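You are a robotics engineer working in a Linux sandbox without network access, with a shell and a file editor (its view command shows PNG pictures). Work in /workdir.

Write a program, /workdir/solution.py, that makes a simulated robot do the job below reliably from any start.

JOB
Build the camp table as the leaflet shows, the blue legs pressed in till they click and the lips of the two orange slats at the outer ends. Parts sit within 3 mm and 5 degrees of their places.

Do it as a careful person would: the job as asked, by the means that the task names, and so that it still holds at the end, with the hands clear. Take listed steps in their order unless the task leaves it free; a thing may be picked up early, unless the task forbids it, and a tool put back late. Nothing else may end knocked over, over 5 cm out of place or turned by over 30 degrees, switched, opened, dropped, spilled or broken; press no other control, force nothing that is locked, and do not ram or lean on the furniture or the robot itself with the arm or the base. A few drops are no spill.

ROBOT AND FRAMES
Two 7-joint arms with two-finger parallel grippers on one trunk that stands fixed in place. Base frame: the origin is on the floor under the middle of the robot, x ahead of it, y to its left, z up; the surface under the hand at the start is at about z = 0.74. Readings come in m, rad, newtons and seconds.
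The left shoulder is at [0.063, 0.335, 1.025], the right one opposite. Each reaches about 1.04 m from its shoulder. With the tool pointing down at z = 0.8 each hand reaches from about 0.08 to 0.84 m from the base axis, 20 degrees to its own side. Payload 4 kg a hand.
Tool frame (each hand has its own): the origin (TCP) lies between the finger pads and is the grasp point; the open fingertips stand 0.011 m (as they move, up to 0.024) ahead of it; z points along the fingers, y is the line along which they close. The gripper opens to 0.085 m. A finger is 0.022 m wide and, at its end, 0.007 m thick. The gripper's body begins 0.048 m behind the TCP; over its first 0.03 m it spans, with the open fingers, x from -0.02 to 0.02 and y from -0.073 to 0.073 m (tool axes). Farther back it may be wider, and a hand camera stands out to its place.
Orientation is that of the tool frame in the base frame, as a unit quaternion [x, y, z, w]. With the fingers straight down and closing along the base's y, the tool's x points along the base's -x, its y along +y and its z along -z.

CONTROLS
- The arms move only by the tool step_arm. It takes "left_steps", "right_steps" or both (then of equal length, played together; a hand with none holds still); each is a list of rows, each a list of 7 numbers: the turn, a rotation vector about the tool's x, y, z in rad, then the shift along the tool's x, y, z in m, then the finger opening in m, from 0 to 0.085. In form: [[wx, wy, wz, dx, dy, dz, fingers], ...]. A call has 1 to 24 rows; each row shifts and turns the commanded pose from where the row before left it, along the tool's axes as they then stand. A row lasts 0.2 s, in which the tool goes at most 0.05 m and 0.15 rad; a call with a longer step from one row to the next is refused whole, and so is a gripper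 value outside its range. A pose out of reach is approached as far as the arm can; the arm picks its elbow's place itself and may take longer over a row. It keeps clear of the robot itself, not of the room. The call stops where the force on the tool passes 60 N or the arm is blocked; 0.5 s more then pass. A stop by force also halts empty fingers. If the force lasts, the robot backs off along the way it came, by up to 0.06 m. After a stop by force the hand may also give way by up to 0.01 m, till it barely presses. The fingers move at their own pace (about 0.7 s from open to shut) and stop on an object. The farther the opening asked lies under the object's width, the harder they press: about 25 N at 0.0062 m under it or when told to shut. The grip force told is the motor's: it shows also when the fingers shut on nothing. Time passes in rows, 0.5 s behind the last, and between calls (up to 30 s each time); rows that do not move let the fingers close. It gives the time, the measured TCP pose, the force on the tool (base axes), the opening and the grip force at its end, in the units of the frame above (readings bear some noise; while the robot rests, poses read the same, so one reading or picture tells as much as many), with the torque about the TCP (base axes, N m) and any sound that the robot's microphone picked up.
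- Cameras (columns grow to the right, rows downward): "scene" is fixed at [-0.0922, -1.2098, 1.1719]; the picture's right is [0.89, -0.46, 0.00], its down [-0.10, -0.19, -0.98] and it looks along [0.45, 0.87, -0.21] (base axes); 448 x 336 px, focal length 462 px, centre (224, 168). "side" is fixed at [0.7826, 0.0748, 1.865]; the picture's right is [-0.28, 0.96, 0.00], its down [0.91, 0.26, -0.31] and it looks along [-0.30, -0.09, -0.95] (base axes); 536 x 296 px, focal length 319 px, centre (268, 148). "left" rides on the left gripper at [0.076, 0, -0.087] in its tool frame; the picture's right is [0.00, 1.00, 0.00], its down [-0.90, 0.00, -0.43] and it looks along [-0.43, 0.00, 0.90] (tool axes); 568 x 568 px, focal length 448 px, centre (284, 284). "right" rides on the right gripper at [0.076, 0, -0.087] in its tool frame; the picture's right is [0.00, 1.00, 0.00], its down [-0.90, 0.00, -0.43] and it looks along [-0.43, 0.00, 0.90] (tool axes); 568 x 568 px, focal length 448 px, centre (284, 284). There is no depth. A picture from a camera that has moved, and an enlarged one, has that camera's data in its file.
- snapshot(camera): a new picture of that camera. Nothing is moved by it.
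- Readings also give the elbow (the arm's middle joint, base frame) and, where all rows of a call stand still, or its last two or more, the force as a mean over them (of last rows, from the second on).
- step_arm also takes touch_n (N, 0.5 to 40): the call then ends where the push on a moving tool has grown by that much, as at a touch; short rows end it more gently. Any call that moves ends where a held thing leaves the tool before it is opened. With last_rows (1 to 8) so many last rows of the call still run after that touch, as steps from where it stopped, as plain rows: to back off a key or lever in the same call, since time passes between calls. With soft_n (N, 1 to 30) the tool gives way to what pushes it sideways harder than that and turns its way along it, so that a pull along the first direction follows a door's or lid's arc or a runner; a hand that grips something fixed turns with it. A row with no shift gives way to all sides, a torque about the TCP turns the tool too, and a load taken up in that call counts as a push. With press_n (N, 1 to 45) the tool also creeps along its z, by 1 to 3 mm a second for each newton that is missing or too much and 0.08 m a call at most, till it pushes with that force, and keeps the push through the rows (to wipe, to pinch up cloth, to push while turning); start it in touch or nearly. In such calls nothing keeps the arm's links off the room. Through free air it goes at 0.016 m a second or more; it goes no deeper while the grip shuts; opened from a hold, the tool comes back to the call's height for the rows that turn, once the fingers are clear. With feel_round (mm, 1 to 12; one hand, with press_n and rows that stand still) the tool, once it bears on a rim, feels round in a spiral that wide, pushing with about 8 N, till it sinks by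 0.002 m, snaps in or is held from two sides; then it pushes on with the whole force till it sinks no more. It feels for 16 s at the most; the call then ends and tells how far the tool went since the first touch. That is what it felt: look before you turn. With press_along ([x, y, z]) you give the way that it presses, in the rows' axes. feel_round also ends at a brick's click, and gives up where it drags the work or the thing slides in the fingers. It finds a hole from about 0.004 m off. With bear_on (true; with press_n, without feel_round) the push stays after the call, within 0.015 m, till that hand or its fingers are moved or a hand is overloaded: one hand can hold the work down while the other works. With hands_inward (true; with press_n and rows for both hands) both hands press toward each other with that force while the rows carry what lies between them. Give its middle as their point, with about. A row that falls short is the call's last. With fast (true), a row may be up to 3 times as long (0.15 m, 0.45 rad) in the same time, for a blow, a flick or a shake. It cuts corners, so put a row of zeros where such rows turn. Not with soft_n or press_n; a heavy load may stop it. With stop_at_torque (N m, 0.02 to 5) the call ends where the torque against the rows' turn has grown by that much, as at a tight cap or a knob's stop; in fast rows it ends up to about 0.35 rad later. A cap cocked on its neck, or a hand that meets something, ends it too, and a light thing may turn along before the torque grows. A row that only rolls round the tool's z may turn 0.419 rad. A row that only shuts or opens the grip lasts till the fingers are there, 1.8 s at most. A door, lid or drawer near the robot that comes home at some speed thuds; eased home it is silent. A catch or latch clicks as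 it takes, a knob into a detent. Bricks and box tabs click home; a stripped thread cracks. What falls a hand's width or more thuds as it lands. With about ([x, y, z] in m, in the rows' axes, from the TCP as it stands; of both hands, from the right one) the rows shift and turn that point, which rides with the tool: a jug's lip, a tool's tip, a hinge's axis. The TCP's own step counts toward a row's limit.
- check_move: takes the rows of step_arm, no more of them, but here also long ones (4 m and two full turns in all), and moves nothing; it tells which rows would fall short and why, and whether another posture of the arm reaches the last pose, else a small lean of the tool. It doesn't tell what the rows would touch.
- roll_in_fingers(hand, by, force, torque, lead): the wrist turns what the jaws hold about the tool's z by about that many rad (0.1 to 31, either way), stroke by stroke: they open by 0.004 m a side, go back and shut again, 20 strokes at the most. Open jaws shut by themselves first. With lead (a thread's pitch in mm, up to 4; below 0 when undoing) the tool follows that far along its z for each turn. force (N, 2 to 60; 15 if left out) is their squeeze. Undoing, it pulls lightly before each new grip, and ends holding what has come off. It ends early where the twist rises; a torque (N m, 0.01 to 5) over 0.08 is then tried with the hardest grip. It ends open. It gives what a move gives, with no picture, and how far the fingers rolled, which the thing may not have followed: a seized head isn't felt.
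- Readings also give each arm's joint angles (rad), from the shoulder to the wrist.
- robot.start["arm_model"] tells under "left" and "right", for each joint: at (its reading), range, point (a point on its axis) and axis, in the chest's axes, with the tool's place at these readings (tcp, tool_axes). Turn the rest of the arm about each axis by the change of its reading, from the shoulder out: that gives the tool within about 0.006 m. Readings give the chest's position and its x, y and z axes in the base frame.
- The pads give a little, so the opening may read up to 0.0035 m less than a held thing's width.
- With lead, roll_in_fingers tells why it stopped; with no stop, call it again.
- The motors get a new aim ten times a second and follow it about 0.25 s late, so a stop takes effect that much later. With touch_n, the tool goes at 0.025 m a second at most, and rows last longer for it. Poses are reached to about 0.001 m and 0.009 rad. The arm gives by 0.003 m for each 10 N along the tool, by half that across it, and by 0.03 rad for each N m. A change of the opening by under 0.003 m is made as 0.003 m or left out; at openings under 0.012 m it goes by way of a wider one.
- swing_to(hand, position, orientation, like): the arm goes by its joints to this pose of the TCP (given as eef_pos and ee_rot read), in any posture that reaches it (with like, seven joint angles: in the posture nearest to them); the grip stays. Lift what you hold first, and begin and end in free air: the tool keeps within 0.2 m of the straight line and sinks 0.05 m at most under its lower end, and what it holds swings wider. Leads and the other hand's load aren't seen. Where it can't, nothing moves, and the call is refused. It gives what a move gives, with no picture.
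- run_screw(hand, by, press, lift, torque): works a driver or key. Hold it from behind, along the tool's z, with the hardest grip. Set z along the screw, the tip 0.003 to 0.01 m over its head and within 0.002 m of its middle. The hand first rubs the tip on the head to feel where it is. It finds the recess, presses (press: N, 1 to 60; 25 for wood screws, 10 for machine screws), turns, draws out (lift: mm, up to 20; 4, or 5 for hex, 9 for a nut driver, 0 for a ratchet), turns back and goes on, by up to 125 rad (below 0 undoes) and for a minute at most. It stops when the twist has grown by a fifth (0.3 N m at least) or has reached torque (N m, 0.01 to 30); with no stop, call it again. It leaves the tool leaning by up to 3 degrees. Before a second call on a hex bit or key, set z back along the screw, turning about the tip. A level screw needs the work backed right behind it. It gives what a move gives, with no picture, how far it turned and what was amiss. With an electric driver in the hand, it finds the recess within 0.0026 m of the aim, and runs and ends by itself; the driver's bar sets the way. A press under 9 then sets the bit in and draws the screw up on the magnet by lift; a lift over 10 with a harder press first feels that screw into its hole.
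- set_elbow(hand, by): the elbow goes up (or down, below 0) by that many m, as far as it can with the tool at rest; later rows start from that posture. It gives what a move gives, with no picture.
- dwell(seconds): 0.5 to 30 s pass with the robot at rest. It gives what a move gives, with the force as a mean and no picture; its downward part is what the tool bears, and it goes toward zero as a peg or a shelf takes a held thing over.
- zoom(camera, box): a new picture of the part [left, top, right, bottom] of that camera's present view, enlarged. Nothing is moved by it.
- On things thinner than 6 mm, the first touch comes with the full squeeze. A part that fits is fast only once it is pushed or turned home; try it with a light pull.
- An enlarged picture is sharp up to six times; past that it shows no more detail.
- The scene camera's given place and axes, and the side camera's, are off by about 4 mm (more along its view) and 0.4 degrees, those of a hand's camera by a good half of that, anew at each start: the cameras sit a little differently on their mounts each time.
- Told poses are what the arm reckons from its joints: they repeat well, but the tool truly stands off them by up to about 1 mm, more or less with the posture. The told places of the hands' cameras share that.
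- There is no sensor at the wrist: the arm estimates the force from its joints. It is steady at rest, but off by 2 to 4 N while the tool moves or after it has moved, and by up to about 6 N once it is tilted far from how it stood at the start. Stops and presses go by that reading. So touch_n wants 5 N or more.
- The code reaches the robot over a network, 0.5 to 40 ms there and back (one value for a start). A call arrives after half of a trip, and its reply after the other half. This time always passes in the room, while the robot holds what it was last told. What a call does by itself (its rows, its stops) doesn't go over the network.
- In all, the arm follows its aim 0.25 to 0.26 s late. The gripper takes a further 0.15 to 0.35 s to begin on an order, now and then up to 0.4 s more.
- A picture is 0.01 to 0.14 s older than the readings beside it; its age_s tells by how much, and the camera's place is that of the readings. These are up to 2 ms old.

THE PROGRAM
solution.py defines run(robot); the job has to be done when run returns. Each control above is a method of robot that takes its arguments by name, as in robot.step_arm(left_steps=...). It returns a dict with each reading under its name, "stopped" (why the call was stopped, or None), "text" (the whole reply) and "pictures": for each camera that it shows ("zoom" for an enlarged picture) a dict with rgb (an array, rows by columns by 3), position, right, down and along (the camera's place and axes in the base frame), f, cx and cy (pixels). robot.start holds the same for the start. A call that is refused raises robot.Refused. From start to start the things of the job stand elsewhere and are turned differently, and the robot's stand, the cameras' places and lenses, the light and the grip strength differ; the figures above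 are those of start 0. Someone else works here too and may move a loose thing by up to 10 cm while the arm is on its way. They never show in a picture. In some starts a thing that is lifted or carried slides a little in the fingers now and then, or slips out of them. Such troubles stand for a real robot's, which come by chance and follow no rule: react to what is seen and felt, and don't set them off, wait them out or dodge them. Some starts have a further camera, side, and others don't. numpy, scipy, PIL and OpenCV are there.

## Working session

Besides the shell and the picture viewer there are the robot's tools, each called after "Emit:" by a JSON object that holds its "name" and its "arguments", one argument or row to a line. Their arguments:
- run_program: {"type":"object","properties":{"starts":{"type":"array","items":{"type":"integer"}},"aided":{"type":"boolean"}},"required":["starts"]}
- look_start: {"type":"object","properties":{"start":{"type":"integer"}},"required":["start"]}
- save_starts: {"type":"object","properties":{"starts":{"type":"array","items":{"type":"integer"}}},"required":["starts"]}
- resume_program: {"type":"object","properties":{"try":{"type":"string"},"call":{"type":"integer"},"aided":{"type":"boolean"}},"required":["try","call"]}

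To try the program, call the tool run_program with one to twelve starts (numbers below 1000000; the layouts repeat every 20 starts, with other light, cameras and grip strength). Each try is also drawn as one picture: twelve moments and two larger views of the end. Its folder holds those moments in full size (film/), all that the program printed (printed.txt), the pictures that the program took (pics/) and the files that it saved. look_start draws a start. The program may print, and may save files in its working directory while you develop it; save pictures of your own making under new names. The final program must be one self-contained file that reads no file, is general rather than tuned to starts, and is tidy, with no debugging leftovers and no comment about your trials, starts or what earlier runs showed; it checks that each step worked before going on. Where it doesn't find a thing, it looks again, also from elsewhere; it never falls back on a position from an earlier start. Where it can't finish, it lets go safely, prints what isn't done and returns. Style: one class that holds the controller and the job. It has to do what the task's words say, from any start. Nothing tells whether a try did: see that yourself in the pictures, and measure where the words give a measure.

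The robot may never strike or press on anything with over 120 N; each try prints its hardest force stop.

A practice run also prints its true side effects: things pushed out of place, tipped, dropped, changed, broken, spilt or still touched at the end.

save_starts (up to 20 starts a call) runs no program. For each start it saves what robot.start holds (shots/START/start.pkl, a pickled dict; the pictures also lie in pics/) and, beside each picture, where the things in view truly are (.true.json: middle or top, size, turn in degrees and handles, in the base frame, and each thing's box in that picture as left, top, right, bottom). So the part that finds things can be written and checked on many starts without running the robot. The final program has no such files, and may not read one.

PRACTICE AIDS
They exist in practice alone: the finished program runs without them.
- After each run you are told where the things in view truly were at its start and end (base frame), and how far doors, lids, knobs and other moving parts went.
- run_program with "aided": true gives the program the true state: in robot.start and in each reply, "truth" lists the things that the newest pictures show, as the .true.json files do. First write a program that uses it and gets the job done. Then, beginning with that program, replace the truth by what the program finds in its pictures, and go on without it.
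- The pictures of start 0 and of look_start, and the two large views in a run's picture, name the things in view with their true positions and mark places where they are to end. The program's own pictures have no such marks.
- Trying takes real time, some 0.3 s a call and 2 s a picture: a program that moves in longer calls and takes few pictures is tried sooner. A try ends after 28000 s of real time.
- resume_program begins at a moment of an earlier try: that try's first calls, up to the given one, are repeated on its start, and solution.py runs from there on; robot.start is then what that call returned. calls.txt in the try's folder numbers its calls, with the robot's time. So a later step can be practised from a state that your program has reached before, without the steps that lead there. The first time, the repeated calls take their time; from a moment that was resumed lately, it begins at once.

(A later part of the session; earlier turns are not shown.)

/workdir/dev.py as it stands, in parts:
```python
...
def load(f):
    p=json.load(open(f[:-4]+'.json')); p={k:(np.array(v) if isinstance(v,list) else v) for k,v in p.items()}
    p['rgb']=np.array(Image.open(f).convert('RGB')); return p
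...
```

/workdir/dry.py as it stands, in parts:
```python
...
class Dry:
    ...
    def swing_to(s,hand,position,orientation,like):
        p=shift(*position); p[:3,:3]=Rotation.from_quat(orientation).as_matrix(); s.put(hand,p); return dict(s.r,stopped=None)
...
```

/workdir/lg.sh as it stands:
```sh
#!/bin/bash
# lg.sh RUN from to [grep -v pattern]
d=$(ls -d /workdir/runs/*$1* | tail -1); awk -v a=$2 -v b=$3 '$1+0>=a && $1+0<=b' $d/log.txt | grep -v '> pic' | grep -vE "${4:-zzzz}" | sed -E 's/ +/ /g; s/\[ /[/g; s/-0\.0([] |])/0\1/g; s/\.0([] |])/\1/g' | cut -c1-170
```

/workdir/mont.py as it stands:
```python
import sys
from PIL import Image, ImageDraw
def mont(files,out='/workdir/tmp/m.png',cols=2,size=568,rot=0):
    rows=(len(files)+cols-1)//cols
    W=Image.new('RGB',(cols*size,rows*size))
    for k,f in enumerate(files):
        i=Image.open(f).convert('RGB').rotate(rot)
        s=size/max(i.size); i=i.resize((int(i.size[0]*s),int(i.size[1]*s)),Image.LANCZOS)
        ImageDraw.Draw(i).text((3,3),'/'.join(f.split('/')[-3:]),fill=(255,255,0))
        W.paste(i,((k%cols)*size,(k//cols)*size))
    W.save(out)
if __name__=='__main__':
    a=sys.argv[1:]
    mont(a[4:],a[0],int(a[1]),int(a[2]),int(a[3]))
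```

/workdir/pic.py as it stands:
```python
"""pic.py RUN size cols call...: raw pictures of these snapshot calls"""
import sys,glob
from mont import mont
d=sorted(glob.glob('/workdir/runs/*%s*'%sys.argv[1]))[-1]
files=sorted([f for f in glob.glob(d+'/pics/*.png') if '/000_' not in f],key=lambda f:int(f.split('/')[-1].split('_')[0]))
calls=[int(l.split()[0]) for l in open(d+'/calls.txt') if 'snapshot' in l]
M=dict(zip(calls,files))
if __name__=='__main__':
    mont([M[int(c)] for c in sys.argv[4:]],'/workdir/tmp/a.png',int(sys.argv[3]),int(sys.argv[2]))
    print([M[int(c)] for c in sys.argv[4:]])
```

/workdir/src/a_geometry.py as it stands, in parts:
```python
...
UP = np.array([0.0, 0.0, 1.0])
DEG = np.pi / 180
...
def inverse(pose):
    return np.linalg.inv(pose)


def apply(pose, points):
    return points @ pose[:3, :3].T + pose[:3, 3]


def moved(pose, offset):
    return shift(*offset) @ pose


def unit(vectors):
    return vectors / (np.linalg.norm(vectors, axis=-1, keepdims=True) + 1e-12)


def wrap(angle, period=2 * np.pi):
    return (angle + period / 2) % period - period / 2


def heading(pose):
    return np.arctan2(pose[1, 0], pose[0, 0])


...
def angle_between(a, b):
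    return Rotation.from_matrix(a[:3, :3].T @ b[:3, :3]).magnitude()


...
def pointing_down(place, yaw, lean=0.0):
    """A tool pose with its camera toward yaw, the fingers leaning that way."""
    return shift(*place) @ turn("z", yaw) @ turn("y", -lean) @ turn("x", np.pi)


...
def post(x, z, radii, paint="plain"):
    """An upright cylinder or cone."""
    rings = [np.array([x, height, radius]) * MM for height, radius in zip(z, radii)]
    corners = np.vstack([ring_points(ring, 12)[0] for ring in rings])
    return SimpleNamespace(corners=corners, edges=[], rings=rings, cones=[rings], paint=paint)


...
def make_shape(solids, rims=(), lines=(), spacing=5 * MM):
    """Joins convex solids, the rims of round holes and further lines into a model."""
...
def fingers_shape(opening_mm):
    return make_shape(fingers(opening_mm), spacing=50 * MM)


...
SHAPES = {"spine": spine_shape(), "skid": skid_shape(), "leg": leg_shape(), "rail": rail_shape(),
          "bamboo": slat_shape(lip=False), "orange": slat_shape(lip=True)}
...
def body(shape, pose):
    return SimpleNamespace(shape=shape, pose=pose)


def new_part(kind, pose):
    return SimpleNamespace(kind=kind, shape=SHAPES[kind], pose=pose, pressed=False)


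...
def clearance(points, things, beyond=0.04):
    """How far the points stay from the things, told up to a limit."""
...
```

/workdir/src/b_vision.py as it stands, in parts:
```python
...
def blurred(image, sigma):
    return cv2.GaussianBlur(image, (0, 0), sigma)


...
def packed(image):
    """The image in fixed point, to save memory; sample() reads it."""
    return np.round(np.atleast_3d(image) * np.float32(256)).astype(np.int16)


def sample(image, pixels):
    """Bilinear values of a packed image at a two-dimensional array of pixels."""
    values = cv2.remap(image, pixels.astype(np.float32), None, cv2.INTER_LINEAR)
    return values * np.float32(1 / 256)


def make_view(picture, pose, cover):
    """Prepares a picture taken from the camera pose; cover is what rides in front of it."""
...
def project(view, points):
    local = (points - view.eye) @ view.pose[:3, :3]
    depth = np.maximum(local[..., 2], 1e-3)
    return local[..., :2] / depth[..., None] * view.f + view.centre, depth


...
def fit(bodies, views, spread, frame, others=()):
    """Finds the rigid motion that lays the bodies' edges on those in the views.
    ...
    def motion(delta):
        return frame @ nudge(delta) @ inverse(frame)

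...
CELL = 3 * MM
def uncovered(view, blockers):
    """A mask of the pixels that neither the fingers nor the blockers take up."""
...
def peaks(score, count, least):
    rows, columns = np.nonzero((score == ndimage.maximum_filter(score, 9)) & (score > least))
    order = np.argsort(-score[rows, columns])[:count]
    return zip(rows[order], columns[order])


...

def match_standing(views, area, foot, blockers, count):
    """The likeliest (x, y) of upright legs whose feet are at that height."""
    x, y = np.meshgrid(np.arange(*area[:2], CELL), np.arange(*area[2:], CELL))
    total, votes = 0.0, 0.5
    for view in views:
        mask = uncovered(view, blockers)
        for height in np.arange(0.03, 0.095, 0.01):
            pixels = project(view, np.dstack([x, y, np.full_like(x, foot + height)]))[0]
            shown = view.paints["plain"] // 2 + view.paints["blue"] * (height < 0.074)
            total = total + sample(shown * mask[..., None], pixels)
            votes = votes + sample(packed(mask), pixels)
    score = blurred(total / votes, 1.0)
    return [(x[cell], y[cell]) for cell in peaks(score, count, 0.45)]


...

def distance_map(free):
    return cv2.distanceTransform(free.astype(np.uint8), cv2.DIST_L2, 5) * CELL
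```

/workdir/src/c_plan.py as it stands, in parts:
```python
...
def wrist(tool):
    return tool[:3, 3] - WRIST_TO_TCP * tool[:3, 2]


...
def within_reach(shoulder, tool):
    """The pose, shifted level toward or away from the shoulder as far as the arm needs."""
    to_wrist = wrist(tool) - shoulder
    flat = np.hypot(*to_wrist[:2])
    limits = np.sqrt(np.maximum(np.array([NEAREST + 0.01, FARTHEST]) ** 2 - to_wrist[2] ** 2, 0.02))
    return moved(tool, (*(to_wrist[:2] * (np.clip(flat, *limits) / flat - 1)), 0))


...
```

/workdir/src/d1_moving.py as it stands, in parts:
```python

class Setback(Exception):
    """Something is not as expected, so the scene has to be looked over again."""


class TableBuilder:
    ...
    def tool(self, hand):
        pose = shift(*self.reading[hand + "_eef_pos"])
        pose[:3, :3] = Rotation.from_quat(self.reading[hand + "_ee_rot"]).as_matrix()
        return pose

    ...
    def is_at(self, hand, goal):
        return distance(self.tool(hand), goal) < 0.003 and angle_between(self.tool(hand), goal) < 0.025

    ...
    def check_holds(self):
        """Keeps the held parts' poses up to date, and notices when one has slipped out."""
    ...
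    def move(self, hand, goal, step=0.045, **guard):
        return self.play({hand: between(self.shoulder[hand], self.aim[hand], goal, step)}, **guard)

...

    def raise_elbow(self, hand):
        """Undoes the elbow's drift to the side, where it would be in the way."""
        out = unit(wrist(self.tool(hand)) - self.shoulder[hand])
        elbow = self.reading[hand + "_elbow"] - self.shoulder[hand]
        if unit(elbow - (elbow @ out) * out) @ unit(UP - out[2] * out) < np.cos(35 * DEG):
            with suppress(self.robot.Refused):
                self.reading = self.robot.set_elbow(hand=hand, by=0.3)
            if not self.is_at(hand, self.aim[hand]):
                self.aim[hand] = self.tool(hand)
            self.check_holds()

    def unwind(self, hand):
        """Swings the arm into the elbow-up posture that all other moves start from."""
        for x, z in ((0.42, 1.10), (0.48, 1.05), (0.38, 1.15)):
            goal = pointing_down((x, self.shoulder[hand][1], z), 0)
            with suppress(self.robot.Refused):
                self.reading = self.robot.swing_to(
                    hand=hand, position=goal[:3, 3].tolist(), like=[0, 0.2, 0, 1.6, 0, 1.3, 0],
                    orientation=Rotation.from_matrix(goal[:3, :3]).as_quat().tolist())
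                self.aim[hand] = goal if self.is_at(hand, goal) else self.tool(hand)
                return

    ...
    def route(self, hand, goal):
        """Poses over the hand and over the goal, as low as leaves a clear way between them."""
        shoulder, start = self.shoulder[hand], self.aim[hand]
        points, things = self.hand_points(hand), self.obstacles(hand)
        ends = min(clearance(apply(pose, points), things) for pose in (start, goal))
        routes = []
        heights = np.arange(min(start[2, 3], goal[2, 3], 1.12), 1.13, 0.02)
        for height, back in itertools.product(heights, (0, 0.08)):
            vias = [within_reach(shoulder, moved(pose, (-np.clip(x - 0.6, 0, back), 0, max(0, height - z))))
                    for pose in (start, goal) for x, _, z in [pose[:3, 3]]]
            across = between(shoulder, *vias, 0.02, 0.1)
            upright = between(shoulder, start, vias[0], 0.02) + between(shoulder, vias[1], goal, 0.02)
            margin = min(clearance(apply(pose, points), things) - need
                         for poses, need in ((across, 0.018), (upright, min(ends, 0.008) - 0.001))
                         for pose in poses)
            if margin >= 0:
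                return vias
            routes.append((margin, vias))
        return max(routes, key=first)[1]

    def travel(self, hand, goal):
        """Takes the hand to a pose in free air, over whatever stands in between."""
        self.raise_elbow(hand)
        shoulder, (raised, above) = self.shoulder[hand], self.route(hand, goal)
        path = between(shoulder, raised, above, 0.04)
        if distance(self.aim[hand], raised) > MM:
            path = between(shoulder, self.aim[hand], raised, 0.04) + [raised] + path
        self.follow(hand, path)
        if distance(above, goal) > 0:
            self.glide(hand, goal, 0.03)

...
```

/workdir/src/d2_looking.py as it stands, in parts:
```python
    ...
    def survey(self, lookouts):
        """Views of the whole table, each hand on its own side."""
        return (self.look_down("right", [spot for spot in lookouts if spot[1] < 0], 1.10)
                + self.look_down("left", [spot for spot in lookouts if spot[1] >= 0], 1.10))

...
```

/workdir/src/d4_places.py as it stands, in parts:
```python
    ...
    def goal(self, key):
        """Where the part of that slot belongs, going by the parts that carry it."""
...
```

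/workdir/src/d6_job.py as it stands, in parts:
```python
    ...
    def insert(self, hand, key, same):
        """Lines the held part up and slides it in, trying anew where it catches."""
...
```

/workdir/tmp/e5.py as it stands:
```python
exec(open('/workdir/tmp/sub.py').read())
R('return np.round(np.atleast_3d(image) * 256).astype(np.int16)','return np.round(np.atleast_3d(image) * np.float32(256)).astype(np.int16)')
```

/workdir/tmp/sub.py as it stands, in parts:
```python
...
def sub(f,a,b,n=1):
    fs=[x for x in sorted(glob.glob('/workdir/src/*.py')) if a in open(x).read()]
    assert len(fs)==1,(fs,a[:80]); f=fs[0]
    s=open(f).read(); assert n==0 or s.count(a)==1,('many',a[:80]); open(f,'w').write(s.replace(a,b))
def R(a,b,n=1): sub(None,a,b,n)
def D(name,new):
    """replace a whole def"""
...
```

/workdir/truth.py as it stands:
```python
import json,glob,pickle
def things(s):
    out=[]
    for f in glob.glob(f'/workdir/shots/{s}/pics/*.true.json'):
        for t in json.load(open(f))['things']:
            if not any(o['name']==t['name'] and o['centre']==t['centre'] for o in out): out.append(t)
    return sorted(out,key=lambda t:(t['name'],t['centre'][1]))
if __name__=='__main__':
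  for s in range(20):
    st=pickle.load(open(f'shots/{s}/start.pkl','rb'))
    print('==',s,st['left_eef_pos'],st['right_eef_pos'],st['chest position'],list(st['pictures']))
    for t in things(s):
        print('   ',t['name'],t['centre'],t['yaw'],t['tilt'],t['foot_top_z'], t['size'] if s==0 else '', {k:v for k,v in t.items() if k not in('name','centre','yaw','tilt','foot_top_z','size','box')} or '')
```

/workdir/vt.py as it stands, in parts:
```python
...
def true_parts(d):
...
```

```bash
cd /workdir && ./lg.sh 018_start69 436 720 'sfit| > | fit (spine|skid|bamboo|orange|rail)' | cut -c1-150 | head -100
```

```text
 436 fit leg v2 [300.2 166 759.3|-0.1 -0.3 58.2] d [0.6 -0.5 0. ] 0.3 n362 s0.46 
 436 fill (leg,(-1,1)) t=379 clock=563
 436 take right leg[324.7 -339.3 766.3|-0.1 -0.4 0] way[0 0 59|180 12 0]34 
 439 fit leg v1 [324.3 -339.3 765.2|0.1 -0.3 0] d [-0.4 -0. -1. ] 0.3 n195 s0.60 
 442 fit leg v1 [323.7 -339.5 764.3|-0.1 -0.6 0] d [-0.5 -0.2 -0.9] 0.3 n193 s0.64 
 442 fit leg v2 [323.5 -339.5 764|-0.1 -0.4 0] d [-0.2 0.1 -0.3] 0.1 n387 s0.61 
 445 take = True
 446 insert right (leg,(-1,1)) [0 0 0|0 0 30] 
 446 line_up right (leg,(-1,1)) [0 0 0|0 0 30] [0. 0. 26.] 
 448 SETBACK the leg left the right hand
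 448 withdraw 
 450 review 
 474 take_stock 8 items 
 474 find_parts 8 items 
 474 check_built 8 items 
 474 fit leg v8 [298.2 167.1 757.9|0.2 0.1 -1.1] d [-0.8 0.5 -1.3] 0.2 n432 s0.53 
 474 fit leg v8 [439.1 164.5 758.9|0.3 0 -1.1] d [0.1 0.6 -0.2] 0.3 n557 s0.60 
 474 check_loose 8 items 
 474 fit leg v8 [269.2 -337.4 765.8|0.1 0 0] d [0. 0. 0.] 0 n0 s0.00 BAD
 474 check_loose = False
 505 take_stock 18 items 
 505 find_parts 18 items 
 505 check_built 18 items 
 505 fit leg v18 [299.1 166.7 758.7|0 -0.1 -1.1] d [-0.1 -0. -0.3] 0.1 n625 s0.55 
 505 fit leg v18 [439.2 164.5 758.8|0.2 0.1 -1.1] d [0. 0.4 -0.2] 0.3 n1209 s0.59 
 505 check_loose 18 items 
 505 fit leg v18 [268.9 -338.6 765.4|0.2 0.1 0] d [-0.2 -1.2 -0.5] 0.1 n427 s0.58 
 505 check_loose = False
 526 elbow left [333.1 263. 1337.9]
 526 SHORT row 1
 532 take_stock 26 items 
 532 find_parts 26 items 
 532 check_built 26 items 
 532 fit leg v26 [299.2 166.7 758.4|0 -0.1 -1.1] d [0. -0.1 -0.4] 0.1 n793 s0.50 
 532 fit leg v26 [439.1 164.5 758.7|0.2 0.1 -1.1] d [-0. 0.4 -0. ] 0.3 n1354 s0.59 
 532 check_loose 26 items 
 532 fit leg v26 [268.9 -338.7 765.4|0.2 0 0] d [0. -0.1 -0. ] 0 n627 s0.58 
 532 check_loose = False
 532 find_parts 26 items 
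 532 orange[356.1 -267.3 769.8|0.4 0 178.3] orange[371.2 250.5 768.5|0.4 0 178.3] bamboo[358 -199.4 769.6|0.2 -0.1 -1.7] bamboo[359.9 -131.6 769.3|-0.
 532 mat [403.6 50.9 754.9|0 0 -1.7] ['[650.6 68.3 740|0 0 -3]']
 532 finish_started 
 532 fill (leg,(-1,1)) t=532 clock=720
 533 take right leg[268.9 -338.7 765.4|0.2 0 0] way[0 0 59|180 12 0]34 
 536 fit leg v1 [268.9 -339 765.4|0.2 -0.1 0] d [-0.1 -0.3 0.1] 0.1 n195 s0.62 
 539 fit leg v1 [268.4 -339.2 764.9|-0.4 -0.1 0] d [-0.4 -0.2 -0.5] 0.6 n194 s0.53 
 539 fit leg v2 [268.5 -338.9 765.1|0.2 0 0] d [0. 0.3 0.2] 0.6 n388 s0.56 
 542 take = True
 543 insert right (leg,(-1,1)) [0 0 0|0 0 30] 
 543 line_up right (leg,(-1,1)) [0 0 0|0 0 30] [0. 0. 26.] 
 547 fit leg v1 [431 -47.8 809.2|0.2 0.6 28.3] d [-1. -0.2 0.5] 0.4 n221 s0.46 
 552 fit leg v1 [432.2 -48.2 783.8|0 -0.2 28.3] d [0.2 0.1 -0.2] 0.4 n220 s0.42 
 555 fit leg v1 [431.4 -48.6 784.7|0 -0.3 28.3] d [-0. -0. -0.1] 0.1 n221 s0.42 
 558 fit leg v1 [432.2 -47.2 784.5|-0.1 -0.3 28.4] d [-0. -0. -0.1] 0.1 n220 s0.41 
 561 fit leg v1 [431.3 -48.5 784.5|-0.1 -0.3 28.3] d [-0. -0. 0.] 0 n221 s0.42 
 562 feed right [-0. -0. -1000.] 0.012 0.014 
 564 feed = True
 564 bear_down right 30 
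 566 bear_down = True
 567 let_go right 
 569 confirm right leg[431.6 -47.7 758.9|0 0 28.1] (leg,(-1,1)) 
 575 fit leg v2 [431.5 -47.2 758.6|0.1 -0.2 28.1] d [-0. 0.6 -0.2] 0.2 n386 s0.60 
 575 fill (leg,(-1,-1)) t=567 clock=791
 575 SETBACK no loose leg is found
 575 withdraw 
 577 review 
 601 take_stock 8 items 
 601 find_parts 8 items 
 601 check_built 8 items 
 601 fit leg v8 [432.2 -46.7 759.4|0.2 -0.3 -1.8] d [0.6 0. 0.6] 0.4 n1049 s0.48 
 601 fit leg v8 [299.2 167.3 758.7|0.3 -0.2 -1.1] d [0.1 0.4 -0.1] 0.4 n432 s0.58 
 601 fit leg v8 [439.2 164.8 758.7|0.4 0.1 -1.1] d [0.1 0.5 -0.1] 0.4 n606 s0.62 
 601 check_loose 8 items 
 601 check_loose = False
 624 elbow left [74.9 254.1 1438.9]
 624 SHORT row 1
 633 take_stock 18 items 
 633 find_parts 18 items 
 633 check_built 18 items 
 633 fit leg v18 [432.1 -46.5 759.3|0.3 -0.2 -1.8] d [0.5 0.2 0.4] 0.4 n1574 s0.48 
 633 fit leg v18 [299.6 167 759|0.2 -0.3 -1.1] d [0.4 0.1 0. ] 0.4 n624 s0.59 
 633 fit leg v18 [439.2 164.6 758.8|0.2 0.1 -1.1] d [0. 0.3 -0.2] 0.2 n1256 s0.62 
 633 check_loose 18 items 
 633 check_loose = False
 654 elbow left [307.1 187.9 1334.9]
 654 SHORT row 1
 660 take_stock 26 items 
 660 find_parts 26 items 
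 660 check_built 26 items 
 660 fit leg v26 [432.1 -46.6 759.3|0.3 -0.2 -1.8] d [0.5 0.2 0.5] 0.3 n1769 s0.49 
 660 fit leg v26 [299.6 167.1 758.8|0.2 -0.4 -1.1] d [0.4 0.1 -0.1] 0.4 n787 s0.58 
 660 fit leg v26 [439.1 164.6 758.7|0.2 0.1 -1.1] d [-0. 0.3 -0.2] 0.2 n1409 s0.62 
 660 check_loose 26 items 
 660 check_loose = False
 660 find_parts 26 items 
 660 orange[355.8 -267.2 769.8|0.4 0 178.3] orange[371 250.6 768.6|0.4 0.1 178.4] bamboo[357.9 -199.3 769.5|0 -0.1 -1.7] bamboo[359.8 -131.5 769.2|-0.
 660 mat [403.6 50.9 754.9|0 0 -1.7] ['[650.6 68.3 740|0 0 -3]']
 660 finish_started 
 660 fill (leg,(-1,-1)) t=689 clock=927
 660 SETBACK no loose leg is found
```

```bash
cd /workdir && grep -n "snapshot" runs/018_start69/calls.txt | awk -F: '{print $2}' | awk '$1>440 && $1<720 {printf "%s ", $1}'; cat tmp/c1.txt tmp/c2.txt
```

```text
442 453 456 459 462 465 468 471 474 477 480 483 486 489 493 496 499 502 505 509 512 515 518 522 525 529 532 536 539 547 552 555 558 561 572 575 580 583 586 589 592 595 598 601 604 607 610 613 616 620 623 627 630 633 637 640 643 646 650 653 657 660 663 666 669 672 675 678 681 684 688 691 696 699 708 711 714 717 
```

```bash
cd /workdir && ./lg.sh 018_start69 446 450; ./lg.sh 018_start69 661 850 'sfit| > | fit (spine|skid|bamboo|orange|rail)|leg v(8|18|26|16)|check_|find_parts' | cut -c1-150 | head -70;  python pic.py 018_start69 400 4 453 456 459 462 477 486 696 699
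```

```text
 446 > r 3 [322.1 -341.3 853.1|179.8 11.7 -0.1] F [0.5 -1.3 0.4] w 14.1 q7 -0.02 
 446 insert right (leg,(-1,1)) [0 0 0|0 0 30] 
 446 line_up right (leg,(-1,1)) [0 0 0|0 0 30] [0. 0. 26.] 
 447 > r 10 [432 -49.5 872.3|179.7 12.2 28] F [-0.3 -0.8 -0.6] w 0 q7 -0.26 in row 10 (right hand): the held thing left the tool; the comm 
 448 SETBACK the leg left the right hand
 448 withdraw 
 449 > r 1 [432 -49.6 872.5|179.9 12 28] F [-0.4 -0.7 -0.8] w 23.9 q7 -0.26 
 450 > r 3 [432 -49.6 912.8|179.9 11.9 28] F [-1.1 -1.5 0.2] w 23.9 q7 -0.25 
 450 review 
 684 take_stock 8 items 
 684 weight 56 leg[435.3 -81.1 759|-180 89.9 180]
 684 weight 44 leg[446.1 -80.3 765.4|0.5 54.5 10.3]
 684 weight 64 leg[524.4 -68.5 804.5|-178.7 71.8 8.9]
 684 orange[355.8 -267.2 769.8|0.4 0 178.3] orange[371.3 250.6 768.7|0.7 0.3 178.3] bamboo[357.9 -199.3 769.5|0 -0.1 -1.7] bamboo[360.4 -131.6 768.8|-
 684 mat [403.6 50.9 754.9|0 0 -1.7] ['[650.6 68.3 740|0 0 -3]']
 684 finish_started 
 684 fill (leg,(-1,-1)) t=716 clock=980
 684 shift_aside leg[524.3 -68.6 804.1|-178.7 72.4 8.8] [292.5 -42.6 759.2|0 0 -1.7] 
 685 take right leg[524.3 -68.6 804.1|-178.7 72.4 8.8] way[-20.6 0 34.4|0 70 0]34 
 688 fit leg v1 [503.3 -69.6 801.6|-179 57.5 7.2] d [-21. -0.9 -2.5] 14.9 n209 s0.51 
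 691 fit leg v1 [503.3 -69.3 801.1|-179.1 57 7.7] d [0. 0.2 -0.5] 0.8 n211 s0.42 
 691 fit leg v2 [503.1 -69.2 800.1|-179 57.8 7.8] d [-0.2 0.2 -1. ] 0.8 n420 s0.43 
 692 take = False
 692 shift_aside leg[503.1 -69.2 800.1|-179 57.8 7.8] [292.5 -42.6 759.2|0 0 -1.7] 
 693 take left leg[503.1 -69.2 800.1|-179 57.8 7.8] way[-20.6 0 4.4|0 70 0]34 
 696 fit leg v1 [501.1 -68.7 801.3|-179.2 53.8 8.1] d [-2. 0.5 1.2] 4 n212 s0.52 
 699 fit leg v1 [501.4 -68.9 799.9|-179.1 55.7 8.4] d [0.2 -0.2 -1.4] 1.9 n209 s0.53 
 699 fit leg v2 [501.2 -68.7 799.7|-179.1 55.8 8.5] d [-0.2 0.2 -0.2] 0.1 n423 s0.47 
 703 SETBACK the left hand missed the leg
 703 withdraw 
 705 review 
 756 elbow left [287.9 221.1 1360.9]
 756 SHORT row 1
 762 take_stock 18 items 
 762 weight 442 leg[430.6 -71.2 761.5|-0.3 72.5 12.3]
 762 weight 233 leg[499.7 -55.9 784.4|179.5 71.5 11.8]
 788 take_stock 26 items 
 788 weight 507 leg[430.5 -71.3 761.6|-0.3 72.5 12.4]
 788 weight 267 leg[499.6 -55.9 784.5|179.5 71.4 11.9]
 788 orange[356.4 -267.3 770.1|0.5 0 178.3] orange[371.3 250.6 768.6|0.7 0.2 178.4] bamboo[358.6 -199.4 769.8|-0.2 0 -1.6] bamboo[360.4 -131.5 769.2|-
 788 mat [403.6 50.9 754.9|0 0 -1.7] ['[650.6 68.3 740|0 0 -3]']
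 788 finish_started 
 788 fill (leg,(-1,-1)) t=839 clock=1152
 788 take left leg[430.5 -71.3 761.5|-0.3 72.4 12.4] way[-19.4 0 54.9|180 53 180]34 
 792 fit leg v1 [431 -69.4 759.5|-0.3 71.6 12.4] d [0.5 1.8 -2.1] 0.8 n212 s0.57 
 795 fit leg v1 [431.1 -69.5 759.9|-0.3 71.8 12.2] d [0.1 -0.1 0.4] 0.3 n224 s0.68 
 795 fit leg v2 [431.1 -69.4 760|-0.3 71.5 12.2] d [-0.1 0.1 0.1] 0.3 n439 s0.61 
 798 take = True
 799 insert left (leg,(-1,-1)) [0 0 0|0 0 -120] 
 799 line_up left (leg,(-1,-1)) [0 0 0|0 0 -120] [0. 0. 26.] 
 800 elbow left [377. 172. 1251.1]
 800 SHORT row 1
 805 fit leg v1 [293.1 -43.4 811.3|-0.2 0.1 -121.3] d [-0.4 -0.3 -1. ] 0.3 n200 s0.60 
 810 fit leg v1 [293 -42.8 787.8|-0.3 -0.2 -121.3] d [-0.5 -0.4 0.1] 0.3 n200 s0.61 
 813 fit leg v1 [292 -43.3 786.7|-0.3 -0.5 -121.3] d [-0.2 -0.2 0. ] 0.2 n200 s0.61 
 816 fit leg v1 [292.5 -42.1 786.7|-0.3 -0.6 -121.3] d [-0.1 -0.2 0. ] 0.1 n200 s0.60 
 819 fit leg v1 [292.1 -42.9 786.8|-0.3 -0.8 -121.4] d [-0.4 -0.6 0.1] 0.2 n200 s0.60 
 820 feed left [-0. -0. -1000.] 0.012 0.014 
 823 feed = False
 824 line_up left (leg,(-1,-1)) [0 0 0|0 0 -120] [0. 0. 26.] 
 827 fit leg v1 [295.5 -39.6 812.7|0.1 3.4 -120.9] d [2.2 3.1 -0. ] 3.3 n202 s0.60 
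 832 fit leg v1 [294.7 -40.2 787.7|-0.2 0.3 -123.1] d [-0.1 0.1 0.1] 0.2 n203 s0.62 
 835 fit leg v1 [293.7 -40.7 786.5|-0.2 0.3 -123.1] d [0. 0. -0.] 0 n203 s0.63 
 835 feed left [-0. -0. -1000.] 0.012 0.014 
 837 feed = True
 837 bear_down left 30 
 839 bear_down = True
 840 let_go left 
 842 confirm left leg[293.9 -40.4 759.5|0 0 -123.3] (leg,(-1,-1)) 
 849 fit leg v2 [294.1 -40.5 759.2|0 0.5 -123.3] d [0.2 -0.2 -0.3] 0.5 n354 s0.62 
 849 fill (rail,-1) t=892 clock=1258
 849 inspect 
['/workdir/runs/018_start69/pics/492_right.png', '/workdir/runs/018_start69/pics/495_right.png', '/workdir/runs/018_start69/pics/498_right.png', '/workdir/runs/018_start69/pics/501_right.png', '/workdir/runs/018_start69/pics/517_right.png', '/workdir/runs/018_start69/pics/527_right.png', '/workdir/runs/018_start69/pics/744_left.png', '/workdir/runs/018_start69/pics/747_left.png']
```

View /workdir/tmp/a.png

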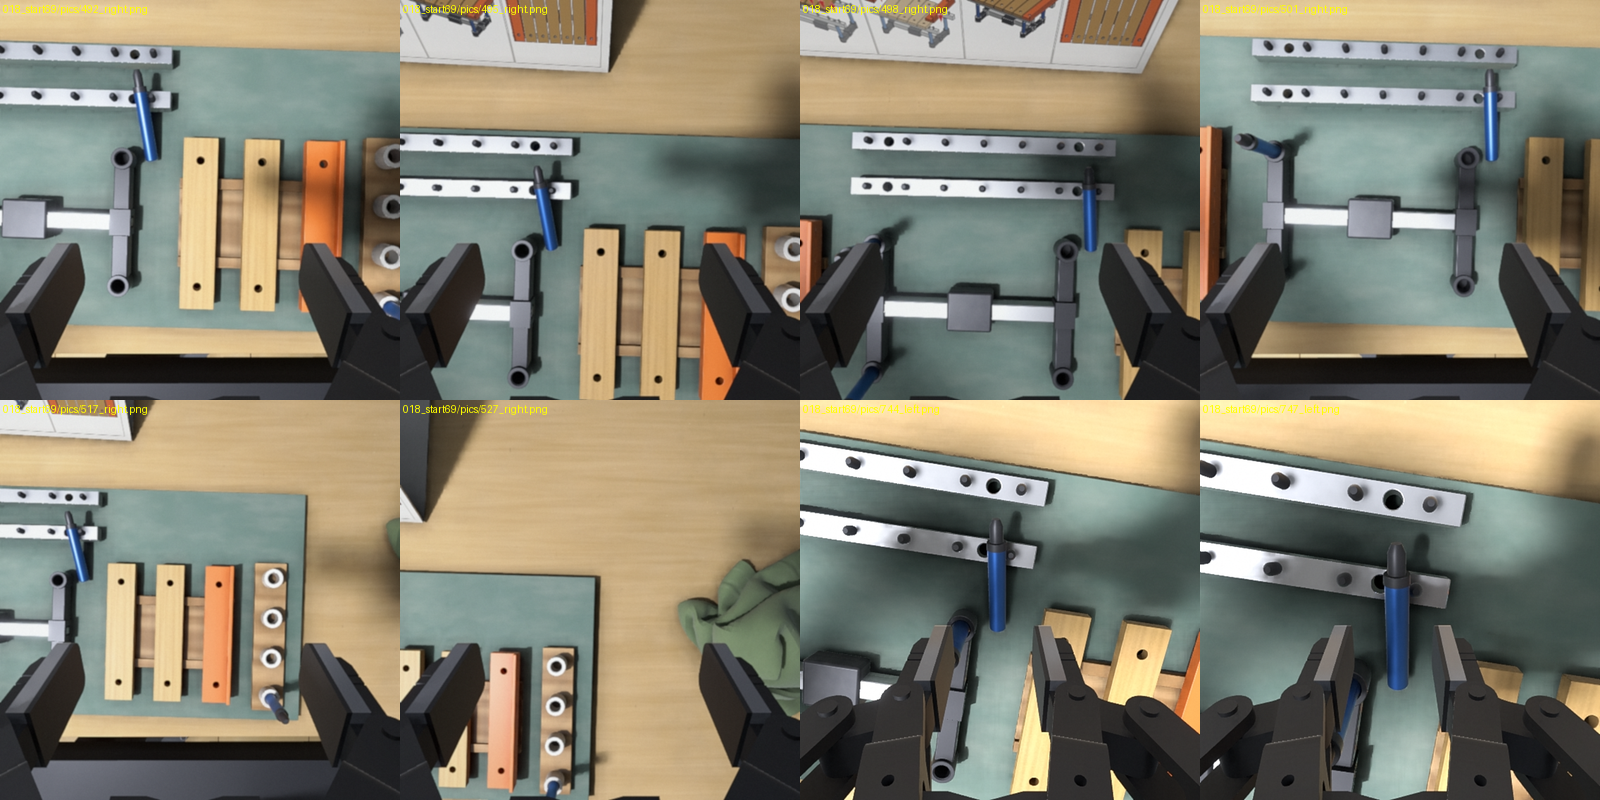

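```bash
cd /workdir && sleep 120; cat tmp/c1.txt tmp/c2.txt; cat > tmp/capl.py <<'E'
import sys,pickle; sys.path.insert(0,'/workdir')
import vt
from vt import *
def shape_of(k): return SHAPES.get(k) or getattr(vt,k)
def thing(k,p):
    return new_part(k,p) if k in SHAPES else body(shape_of(k),p)
class Cap:
    def __init__(s,run): s.F,s.V=pickle.load(open('/workdir/tmp/cap_%s.pkl'%run,'rb')); s.run=run
    def view(s,i,cover=()):
        v=s.V[i]; p=dict(v['pic']); p['rgb']=cv2.imdecode(p['rgb'],1)
        w=vt.make_view(p,v['pose'],[body(fingers_shape(v['w']),v['tool'])]+[thing(*c) for c in cover]); w.tool=v['tool']; return w
    def views(s,f): return [s.view(*v) for v in f['views']]
    def at(s,n): return [f for f in s.F if f['n']==n]
def ps(p):
    r = Rotation.from_matrix(p[:3, :3]).as_euler('xyz', degrees=True)
    return '[%.1f %.1f %.1f|%.1f %.1f %.1f]' % (*p[:3, 3] * 1000, *r)
E
cat > tmp/t.py <<'E'
from capl import *
def legshape(k):
    return make_shape([post(0, (0, 74), (7, 7), "blue"), post(0, (74, 80), (7.5, 7.5)),
                       post(0, (80, 92), (5, 5)), post(0, (92, 97), (5, 2.8))],[(0,0,7)]*k+[(0,74,7.5)]*(k//2))
C=Cap('018_start69'); prev=0
for f in C.F:
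    if f['held'] and f['things'][0][0]=='leg':
        fi=f['n']-prev>25; prev=f['n']
        if not fi and f['n'] not in (827,): continue
        V=C.views(f); print(f['n'])
        for k in (0,3):
            for sp in f['spreads']:
                b=body(legshape(k),f['things'][0][1]); r=fit([b],V,sp,f['frame'],[thing(*o) for o in f['others']])
                print('  ',k,ps(inverse(b.pose)@r.motion@b.pose),r.count,'%.2f %.1f'%(r.share,r.count*(r.share-.25)))
E
cd tmp; python t.py
```

```text
Traceback (most recent call last):
  File "/workdir/tmp/t.py", line 5, in <module>
    C=Cap('018_start69'); prev=0
  File "/workdir/tmp/capl.py", line 8, in __init__
    def __init__(s,run): s.F,s.V=pickle.load(open('/workdir/tmp/cap_%s.pkl'%run,'rb')); s.run=run
                                             ~~~~^^^^^^^^^^^^^^^^^^^^^^^^^^^^^^^^^^^^
FileNotFoundError: [Errno 2] No such file or directory: '/workdir/tmp/cap_018_start69.pkl'
```

```bash
cd /workdir && ps aux | grep cap.py | head; free -m; tail -1 tmp/replay.txt; cat tmp/c1.txt tmp/c2.txt; cat tmp/ex.py tmp/sub.py
```

```text
agent     5293  0.0  0.0   4320  2664 ?        S    19:27   0:00 grep cap.py
               total        used        free      shared  buff/cache   available
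Mem:            3984        1106        2633          13         472        2878
Swap:              0           0           0
 474     sfit leg v8 [437.8 -81.7 752.3|-0.4 60.2 4.2] d [16.3 -6.8 -8.7] 6.6 n1514 s0.27 BAD
import sys; sys.path.insert(0,"/workdir")
from replay import *
import resource
for r in sys.argv[1:]:
    t=time.time(); DEV.n=0; DEV.depth=0
    m=Mock(rundir(r),999); DEV.file=open('/workdir/tmp/replay_%s.txt'%r,'w'); b=TableBuilder(Rec(m))
    try: b.explore()
    except Done: print('wanted more views')
    T=true_parts('x_start'+r.split('start')[1]); out=[]
    for p in T:
        c=[q for q in b.parts if q.kind==p.kind]
        q=min(c,key=lambda q:distance(q.pose,p.pose)) if c else None
        out.append(p.kind[:2]+('%.1f/%.1f'%(np.hypot(*(q.pose-p.pose)[:2,3])*1000,(q.pose-p.pose)[2,3]*1000) if q else ' MISSING'))
    print(r,'t%.0f'%(time.time()-t),'MB',resource.getrusage(0).ru_maxrss//1000,' '.join(out),[round(p.pose[2,2],2) for p in b.parts if p.kind=='skid'],flush=True)
import glob
def sub(f,a,b,n=1):
    fs=[x for x in sorted(glob.glob('/workdir/src/*.py')) if a in open(x).read()]
    assert len(fs)==1,(fs,a[:80]); f=fs[0]
    s=open(f).read(); assert n==0 or s.count(a)==1,('many',a[:80]); open(f,'w').write(s.replace(a,b))
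def R(a,b,n=1): sub(None,a,b,n)
def D(name,new):
    """replace a whole def"""
    import re
    hits=[]
    for f in sorted(glob.glob('/workdir/src/*.py')):
        s=open(f).read(); m=re.search(r'^( *)def %s\('%name,s,re.M)
        if m and len(m.group(1))<=4: hits.append((f,s,m))
    assert len(hits)==1,(name,len(hits)); f,s,m=hits[0]; ind=len(m.group(1))
    e=re.search(r'\n+(?= {0,%d}[^\s)\]])'%ind,s[m.end():]); end=m.end()+e.start() if e else len(s.rstrip('\n'))
    new=new.strip('\n')
    open(f,'w').write(s[:m.start()]+new+s[end:] if new else s[:m.start()]+s[end:].lstrip('\n'))
V=B=G=C=None
```

```bash
cd /workdir && cp -r src old/src_018 && cat > tmp/e1.py <<'E'
exec(open('/workdir/tmp/sub.py').read())
s=open('/workdir/src/c_plan.py').read()
s=s[:s.index('class Setback')].rstrip('\n')+'\n'
open('/workdir/src/c_plan.py','w').write(s)
s=open('/workdir/src/d1_moving.py').read()
open('/workdir/src/d1_moving.py','w').write('\n\n'+s.lstrip('\n'))
R('''.mean()



def distance_map''','''.mean()


def distance_map''')
D('raise_elbow','''
    def swing(self, hand, goal):
        """Goes by the joints to a pose in free air, ending elbow up; tells if that could be done."""
        side = np.sign(self.shoulder[hand][1])
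        bearing = np.arctan2(*(wrist(goal) - self.shoulder[hand])[1::-1])
        like = [-side * bearing, 0.3, 0, 1.5, 0, 1.3, -side * wrap(heading(goal) - bearing)]
        try:
            self.reading = self.robot.swing_to(
                hand=hand, position=goal[:3, 3].tolist(), like=np.array(like).tolist(),
                orientation=Rotation.from_matrix(goal[:3, :3]).as_quat().tolist())
        except self.robot.Refused:
            return False
        self.aim[hand] = goal if self.is_at(hand, goal) else self.tool(hand)
        self.check_holds()
        return True

    def mend_posture(self, hand):
        """Undoes the shoulder's drift toward its stop, and the elbow's drift to the side."""
        shoulder, joints = self.shoulder[hand], self.reading[hand + "_joint angles"]
        if abs(joints[0]) > 2.4 or abs(joints[2]) > (2.2 if self.held[hand] else 1.4):
            rise = max(0.0, self.table + 0.33 - self.aim[hand][2, 3])
            self.move(hand, within_reach(shoulder, moved(self.aim[hand], rise * UP)))
            if self.aim[hand][2, 3] > self.table + 0.28:
                self.swing(hand, self.aim[hand])
        out = unit(wrist(self.tool(hand)) - shoulder)
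        elbow = self.reading[hand + "_elbow"] - shoulder
        if unit(elbow - (elbow @ out) * out) @ unit(UP - out[2] * out) < np.cos(35 * DEG):
            with suppress(self.robot.Refused):
                self.reading = self.robot.set_elbow(hand=hand, by=0.3)
            if not self.is_at(hand, self.aim[hand]):
                self.aim[hand] = self.tool(hand)
            self.check_holds()
''')
D('unwind','''
    def unwind(self, hand):
        """Swings the arm into the posture that all other moves start from."""
        for x, z in ((0.42, 1.10), (0.48, 1.05), (0.38, 1.15)):
            if self.swing(hand, pointing_down((x, self.shoulder[hand][1], z), 0)):
                return
''')
R('raise_elbow(hand)','mend_posture(hand)',0)
R('''            margin = min(clearance(apply(pose, points), things) - need
                         for poses, need in ((across, 0.018), (upright, min(ends, 0.008) - 0.001))
                         for pose in poses)''','''            margin = min(clearance(apply(pose, points), things) - need
                         for poses, need in ((across, wide), (upright, near)) for pose in poses)''')
R('''        ends = min(clearance(apply(pose, points), things) for pose in (start, goal))
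''','''        near = min(clearance(apply(pose, points), things, 0.008) for pose in (start, goal)) - 0.001
        wide = min(0.018, near + 0.2 * np.hypot(*(goal - start)[:2, 3]) + 0.03 * angle_between(start, goal))
''')
E
python tmp/e1.py; cat tmp/c1.txt tmp/c2.txt; cat > tmp/t3.py <<'E'
import pickle,numpy as np,glob
for d in sorted(glob.glob('/workdir/runs/018*')):
    rec=pickle.load(open(d+'/rec.pkl','rb'))
    for h in ('left','right'):
        Q=np.array([r[h+'_joint angles'] for nm,k,r in rec[1:] if not isinstance(r,str) and (h+'_steps' in k)])
        print(d[-2:],h,'q1 max %.2f q2 min %.2f'%(np.abs(Q[:,0]).max(),Q[:,1].min()),'q3 pct',np.percentile(np.abs(Q[:,2]),[50,80,90,97,100]).round(2),'q5',np.abs(Q[:,4]).max().round(2),'q6',Q[:,5].min().round(2),Q[:,5].max().round(2),'q7',np.abs(Q[:,6]).max().round(2))
E
python tmp/t3.py
```

```text
69 left q1 max 2.96 q2 min -0.79 q3 pct [0.34 1.02 1.55 2.49 2.61] q5 1.24 q6 0.39 1.88 q7 1.92
69 right q1 max 1.55 q2 min -0.31 q3 pct [0.41 0.48 0.53 0.81 1.34] q5 1.0 q6 0.43 1.72 q7 1.66
70 left q1 max 1.40 q2 min -0.26 q3 pct [0.14 0.51 0.63 0.76 1.25] q5 0.82 q6 0.73 1.77 q7 2.41
70 right q1 max 1.17 q2 min -0.24 q3 pct [0.09 0.22 0.28 0.46 0.93] q5 0.58 q6 0.6 1.73 q7 1.77
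71 left q1 max 1.39 q2 min -0.25 q3 pct [0.23 0.51 0.67 0.81 1.26] q5 0.82 q6 0.57 1.49 q7 1.86
71 right q1 max 1.50 q2 min -0.25 q3 pct [0.44 0.59 0.75 0.9  1.24] q5 0.82 q6 0.59 1.71 q7 1.07
72 left q1 max 3.06 q2 min -1.05 q3 pct [0.12 0.73 1.61 2.11 2.3 ] q5 1.05 q6 0.64 1.66 q7 1.41
72 right q1 max 1.09 q2 min -0.24 q3 pct [0.33 0.49 0.6  0.67 1.04] q5 0.7 q6 0.51 1.51 q7 1.56
```

```bash
cd /workdir && cat > tmp/e2.py <<'E'
exec(open('/workdir/tmp/sub.py').read())
D('match_standing','''
def match_legs(views, area, floor, known, count):
    """The likeliest middles and directions of the blue bodies of legs other than the known ones."""
    maps = [packed(blurred(view.paints["blue"][..., 0] * uncovered(view, known) / np.float32(256), 2.5))
            for view in views]
    shown = [packed(uncovered(view, [])) for view in views]

    def blueness(points):
        total, votes = 0.0, 1.0
        for view, blue, mask in zip(views, maps, shown):
            pixels = project(view, points)[0]
            total, votes = total + sample(blue, pixels), votes + sample(mask, pixels)
        return total / votes

    x, y = np.meshgrid(np.arange(*area[:2], CELL), np.arange(*area[2:], CELL))
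    heights = floor + np.arange(0.0, 0.16, 0.01)
    volume = np.array([blueness(np.dstack([x, y, np.full_like(x, z)])) for z in heights])
    random, along, found = np.random.default_rng(0), np.linspace(-0.034, 0.034, 9)[:, None], []
    for cell in peaks(volume.max(axis=0), count, 0.25):
        elite = np.array([[x[cell], y[cell], heights[np.argmax(volume[:, *cell])], 0, 0, 0]])
        for scatter in (1, 0.4, 0.2, 0.1, 0.05):
            trials = elite[random.integers(len(elite), size=1500)]
            trials += scatter * random.normal(size=trials.shape) * np.repeat([0.012, 0.7], 3)
            trials[:, 3:] = unit(trials[:, 3:])
            points = trials[:, None, :3] + along * trials[:, None, 3:]
            score = (np.sqrt(blueness(points)) * (points[..., 2] > floor - 0.015)).mean(axis=1)
            elite = trials[np.argsort(-score)[:int(5 + 40 * scatter)]]
        if all(np.linalg.norm(elite[0, :3] - middle) > 0.008 for middle, _ in found):
            found.append((elite[0, :3], elite[0, 3:]))
    return found
''')
E
python tmp/e2.py; cat > tmp/t.py <<'E'
from capl import *
import time
for r in RUNS:
    V=survey(r); T=[p for p in true_parts(r) if p.kind=='leg']; t=time.time()
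    F=match_legs(V,(.2,.9,-.65,.65),.755,[],12)
    print(r,len(V),'%.1fs'%(time.time()-t),len(F))
    for m,d in F:
        p=min(T,key=lambda p:np.linalg.norm(p.pose[:2,3]-m[:2]))
        print('   ',((m-p.pose[:3,3])*1000).round(1),(d*np.sign(d[2])).round(2),end='')
    print()
E
cd tmp; timeout 500 python t.py; cat c1.txt c2.txt
```

```text
005_start20 6 0.9s 10
    [-2.3  0.9 31.8] [0.04 0.14 0.99]    [-2.5  0.8 34. ] [0.08 0.17 0.98]    [-12.3  29.1 126.9] [-0.05  0.23  0.97]    [-3.7 -1.1 13.5] [0.26 0.28 0.92]    [ 7.1 10.6 53.6] [0.25 0.28 0.93]    [ 4.   7.1 41.9] [0.25 0.28 0.93]    [-0.4  2.  25. ] [0.27 0.28 0.92]    [ 25.9  30.6 119.9] [0.26 0.28 0.92]    [-24.9  35.3 134.7] [0.26 0.28 0.92]    [ 0.2  5.2 34.4] [0.15 0.28 0.95]
005_start21 6 1.2s 12
    [-1.9  1.4 29.5] [0.04 0.15 0.99]    [-0.5  1.7 31.7] [-0.01  0.15  0.99]    [-27.   21.4 110.2] [-0.14  0.14  0.98]    [-0.8 -0.5 27. ] [0.   0.13 0.99]    [ 15.9  20.6 104. ] [0.09 0.13 0.99]    [-15.2  20.3 101.1] [-0.09  0.15  0.98]    [-1.7  0.3 28.5] [0.02 0.14 0.99]    [ -8.4  33.2 144.9] [-0.04  0.23  0.97]    [ 12.6  37.8 163.7] [0.07 0.23 0.97]    [-8.5 -3.7  7.1] [0.33 0.22 0.92]    [-1.1 -1.1 18.5] [0.01 0.16 0.99]    [ 3.8 -2.7 12.1] [-0.22  0.2   0.95]
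005_start24 6 0.9s 7
    [-0.8  5.9 30.1] [0.03 0.32 0.95]    [-7.5 27.8 80.4] [-0.06  0.43  0.9 ]    [-8.   8.9 67.6] [-0.33  0.41  0.85]    [-5.2  5.2 54.3] [-0.29  0.38  0.88]    [-12.2  14.4  80.1] [-0.33  0.41  0.85]    [-23.2  27.9 107.6] [-0.32  0.41  0.86]    [-15.7  18.2  86.8] [-0.32  0.41  0.85]
005_start27 6 0.6s 11
    [-1.7  1.5 36.5] [0.1  0.22 0.97]    [ -7.8  19.7 107.8] [-0.04  0.2   0.98]    [-2.2  0.  28.7] [0.05 0.12 0.99]    [ 0.6  0.9 29.1] [0.3  0.2  0.93]    [13.6  9.2 68.5] [0.3  0.21 0.93]    [ 8.6  6.  53.3] [0.3  0.2  0.93]    [-3.8 -1.1 12. ] [0.19 0.21 0.96]    [ -8.2  24.2 126.1] [-0.06  0.22  0.97]    [ 22.   27.5 142.8] [0.19 0.21 0.96]    [307.3 349.9  92.1] [-0.28  0.14  0.95]    [304.9 350.8 100.3] [-0.27  0.14  0.95]
005_start28 6 1.0s 7
    [-0.5 -8.3 16. ] [0.05 0.25 0.97]    [ 8.  32.7 97.8] [0.12 0.37 0.92]    [ 0.6  8.8 41.3] [0.13 0.39 0.91]    [ 2.7 15.6 57.8] [0.12 0.37 0.92]    [ 0.4 13.  74.2] [-0.03  0.42  0.9 ]    [ -0.9  38.5 127.6] [0.   0.41 0.91]    [321.9 255.  143.5] [-0.27 -0.23  0.93]
005_start29 6 1.0s 8
    [-4.2 -3.1 11.3] [0.4  0.17 0.9 ]    [26.2  8.5 79. ] [0.39 0.16 0.91]    [ 8.1  1.7 42.1] [0.39 0.15 0.91]    [ 3.1 -0.3 30.3] [0.43 0.17 0.89]    [-14.3  15.3 113.3] [0.42 0.15 0.89]    [ 0.6 -1.6 21.6] [0.39 0.15 0.91]    [-1.9 -2.2 10.1] [0.3  0.16 0.94]    [ 5.2  1.9 33.9] [0.29 0.15 0.95]
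010_start42 6 1.0s 10
    [-2.4  0.9 21.3] [-0.07  0.09  0.99]    [-23.1  20.  133.3] [-0.22  0.2   0.95]    [ 2.1  2.4 42.3] [0.22 0.04 0.97]    [ 7.2  3.7 38.9] [0.42 0.11 0.9 ]    [ 2.1  2.9 29.7] [0.43 0.12 0.89]    [-2.8  1.7 13. ] [0.18 0.17 0.97]    [ 13.9  16.6 100.8] [0.18 0.16 0.97]    [340.7 193.3  42.3] [-0.41 -0.25  0.88]    [295.8 164.8 141.8] [-0.4  -0.26  0.88]    [11.2  7.2 61.6] [0.42 0.19 0.89]
010_start43 6 0.6s 9
    [-15.6   0.5 136.4] [ 0.44 -0.03  0.9 ]    [  4.5  -0.2 138.2] [-0.36  0.01  0.93]    [-15.    1.9  68.6] [-0.34 -0.02  0.94]    [17.9  1.5 85.4] [ 0.48 -0.04  0.88]    [  0.7   0.7 135.8] [ 0.36 -0.04  0.93]    [ 26.    1.5 103.3] [ 0.24 -0.02  0.97]    [-19.5   2.1 113.6] [ 0.49 -0.03  0.87]    [-21.3   3.8  14.8] [ 0.44 -0.02  0.9 ]    [-17.1   4.1  22.7] [ 0.46 -0.02  0.89]
010_start45 6 1.0s 12
    [-3.8  0.1 25.4] [ 0.19 -0.    0.98]    [-22.6  -0.1 104.4] [ 0.27 -0.    0.96]    [334.3 343.9  88.9] [-0.47 -0.06  0.88]    [354.2 346.2  51.8] [-0.45 -0.06  0.89]    [286.7 277.6 144.4] [-0.42  0.13  0.9 ]    [315.1 372.2  78.5] [-0.4  -0.13  0.91]    [321.4 342.4 113.5] [-0.46 -0.05  0.89]    [332.1 263.6  46.7] [-0.41  0.13  0.9 ]    [318.4 373.2  71.2] [-0.4  -0.12  0.91]    [316.1 295.5  26. ] [-0.36  0.06  0.93]    [-4.2 -0.5 18. ] [ 0.53 -0.    0.85]    [-12.2  -0.8   6.5] [0.51 0.   0.86]
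010_start50 6 0.9s 10
    [ 21.8  19.8 100.2] [0.13 0.15 0.98]    [-20.5  21.5 104.6] [-0.11  0.14  0.98]    [ 1.1  1.2 30. ] [0.01 0.14 0.99]    [ 0.1  0.2 27.8] [-0.01  0.13  0.99]    [-0.5  1.  28.2] [0.01 0.12 0.99]    [-12.7  25.7 120.5] [-0.11  0.23  0.97]    [-0.3  1.  31.8] [0.06 0.17 0.98]    [ 12.6  28.3 132.9] [-0.4   0.26  0.88]    [-4.5 -2.6 15.1] [0.3  0.2  0.93]    [ 23.   37.  156.6] [0.16 0.25 0.96]
010_start53 6 1.0s 11
    [ 16.6  -0.2 132.3] [-0.41 -0.    0.91]    [-13.   -0.3  60.4] [-0.46  0.01  0.89]    [ -8.3  -0.3 129.1] [ 0.57 -0.03  0.82]    [288.5 289.2 123.5] [-0.5   0.09  0.86]    [-4.5  0.6 16.6] [ 0.23 -0.01  0.97]    [307.  386.9  87.5] [-0.5  -0.15  0.85]    [274.8 377.3 141.4] [-0.5  -0.15  0.86]    [-17.2   0.2  13.7] [ 0.55 -0.01  0.84]    [-9.6 -0.1 23.9] [ 0.51 -0.    0.86]    [-3.9  0.3 31.8] [0.55 0.   0.84]    [ 7.8  0.1 38. ] [ 0.54 -0.    0.84]
010_start57 6 1.1s 12
    [ 0.2  3.  29.4] [0.1  0.05 0.99]    [-25.3  14.5 126.6] [-0.21  0.11  0.97]    [319.1 260.3 150.4] [-0.51  0.31  0.81]    [307.8 322.4  80.6] [-0.42  0.12  0.9 ]    [291.8 327.2 117.1] [-0.41  0.12  0.91]    [313.2 350.7   7.6] [-0.36  0.04  0.93]    [288.3 353.6  71.9] [-0.37  0.04  0.93]    [272.4 333.1 159.9] [-0.42  0.11  0.9 ]    [261.5 272.1 148.4] [-0.35  0.29  0.89]    [ 0.5  2.3 22.5] [0.41 0.11 0.91]    [-10.6  11.1  95.4] [0.51 0.08 0.85]    [15.4  5.8 45.9] [0.52 0.09 0.85]
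010_start58 6 0.7s 10
    [ 0.7 -1.8 28.2] [-0.02  0.17  0.99]    [-0.5  3.6 40.3] [0.06 0.31 0.95]    [-0.5 -1.9 26.7] [-0.01  0.14  0.99]    [-21.7  31.2 127.5] [-0.2   0.31  0.93]    [-14.5  12.3  87.9] [-0.39  0.29  0.87]    [ -9.8  33.  127.9] [-0.09  0.35  0.93]    [-0.6 -2.6 24.9] [0.03 0.14 0.99]    [ 0.7  8.6 57. ] [0.04 0.35 0.94]    [  3.2  29.1 111.5] [0.04 0.31 0.95]    [  4.1  35.3 129.1] [0.04 0.29 0.96]
010_start59 6 0.8s 10
    [-5.2  0.5 10.6] [0.4  0.02 0.92]    [22.9  2.5 76. ] [0.39 0.03 0.92]    [18.8  2.2 66. ] [0.37 0.03 0.93]    [-21.3   3.2 102.3] [0.37 0.03 0.93]    [-26.9   2.9  89.1] [0.38 0.03 0.92]    [378.6 363.5  30.1] [-0.32 -0.08  0.94]    [371.  361.1  60.2] [-0.31 -0.08  0.95]    [359.8 358.3  96.3] [-0.26 -0.07  0.96]    [ 9.7  3.6 63.1] [0.29 0.02 0.96]    [-26.7   5.1 127.3] [0.28 0.03 0.96]
```

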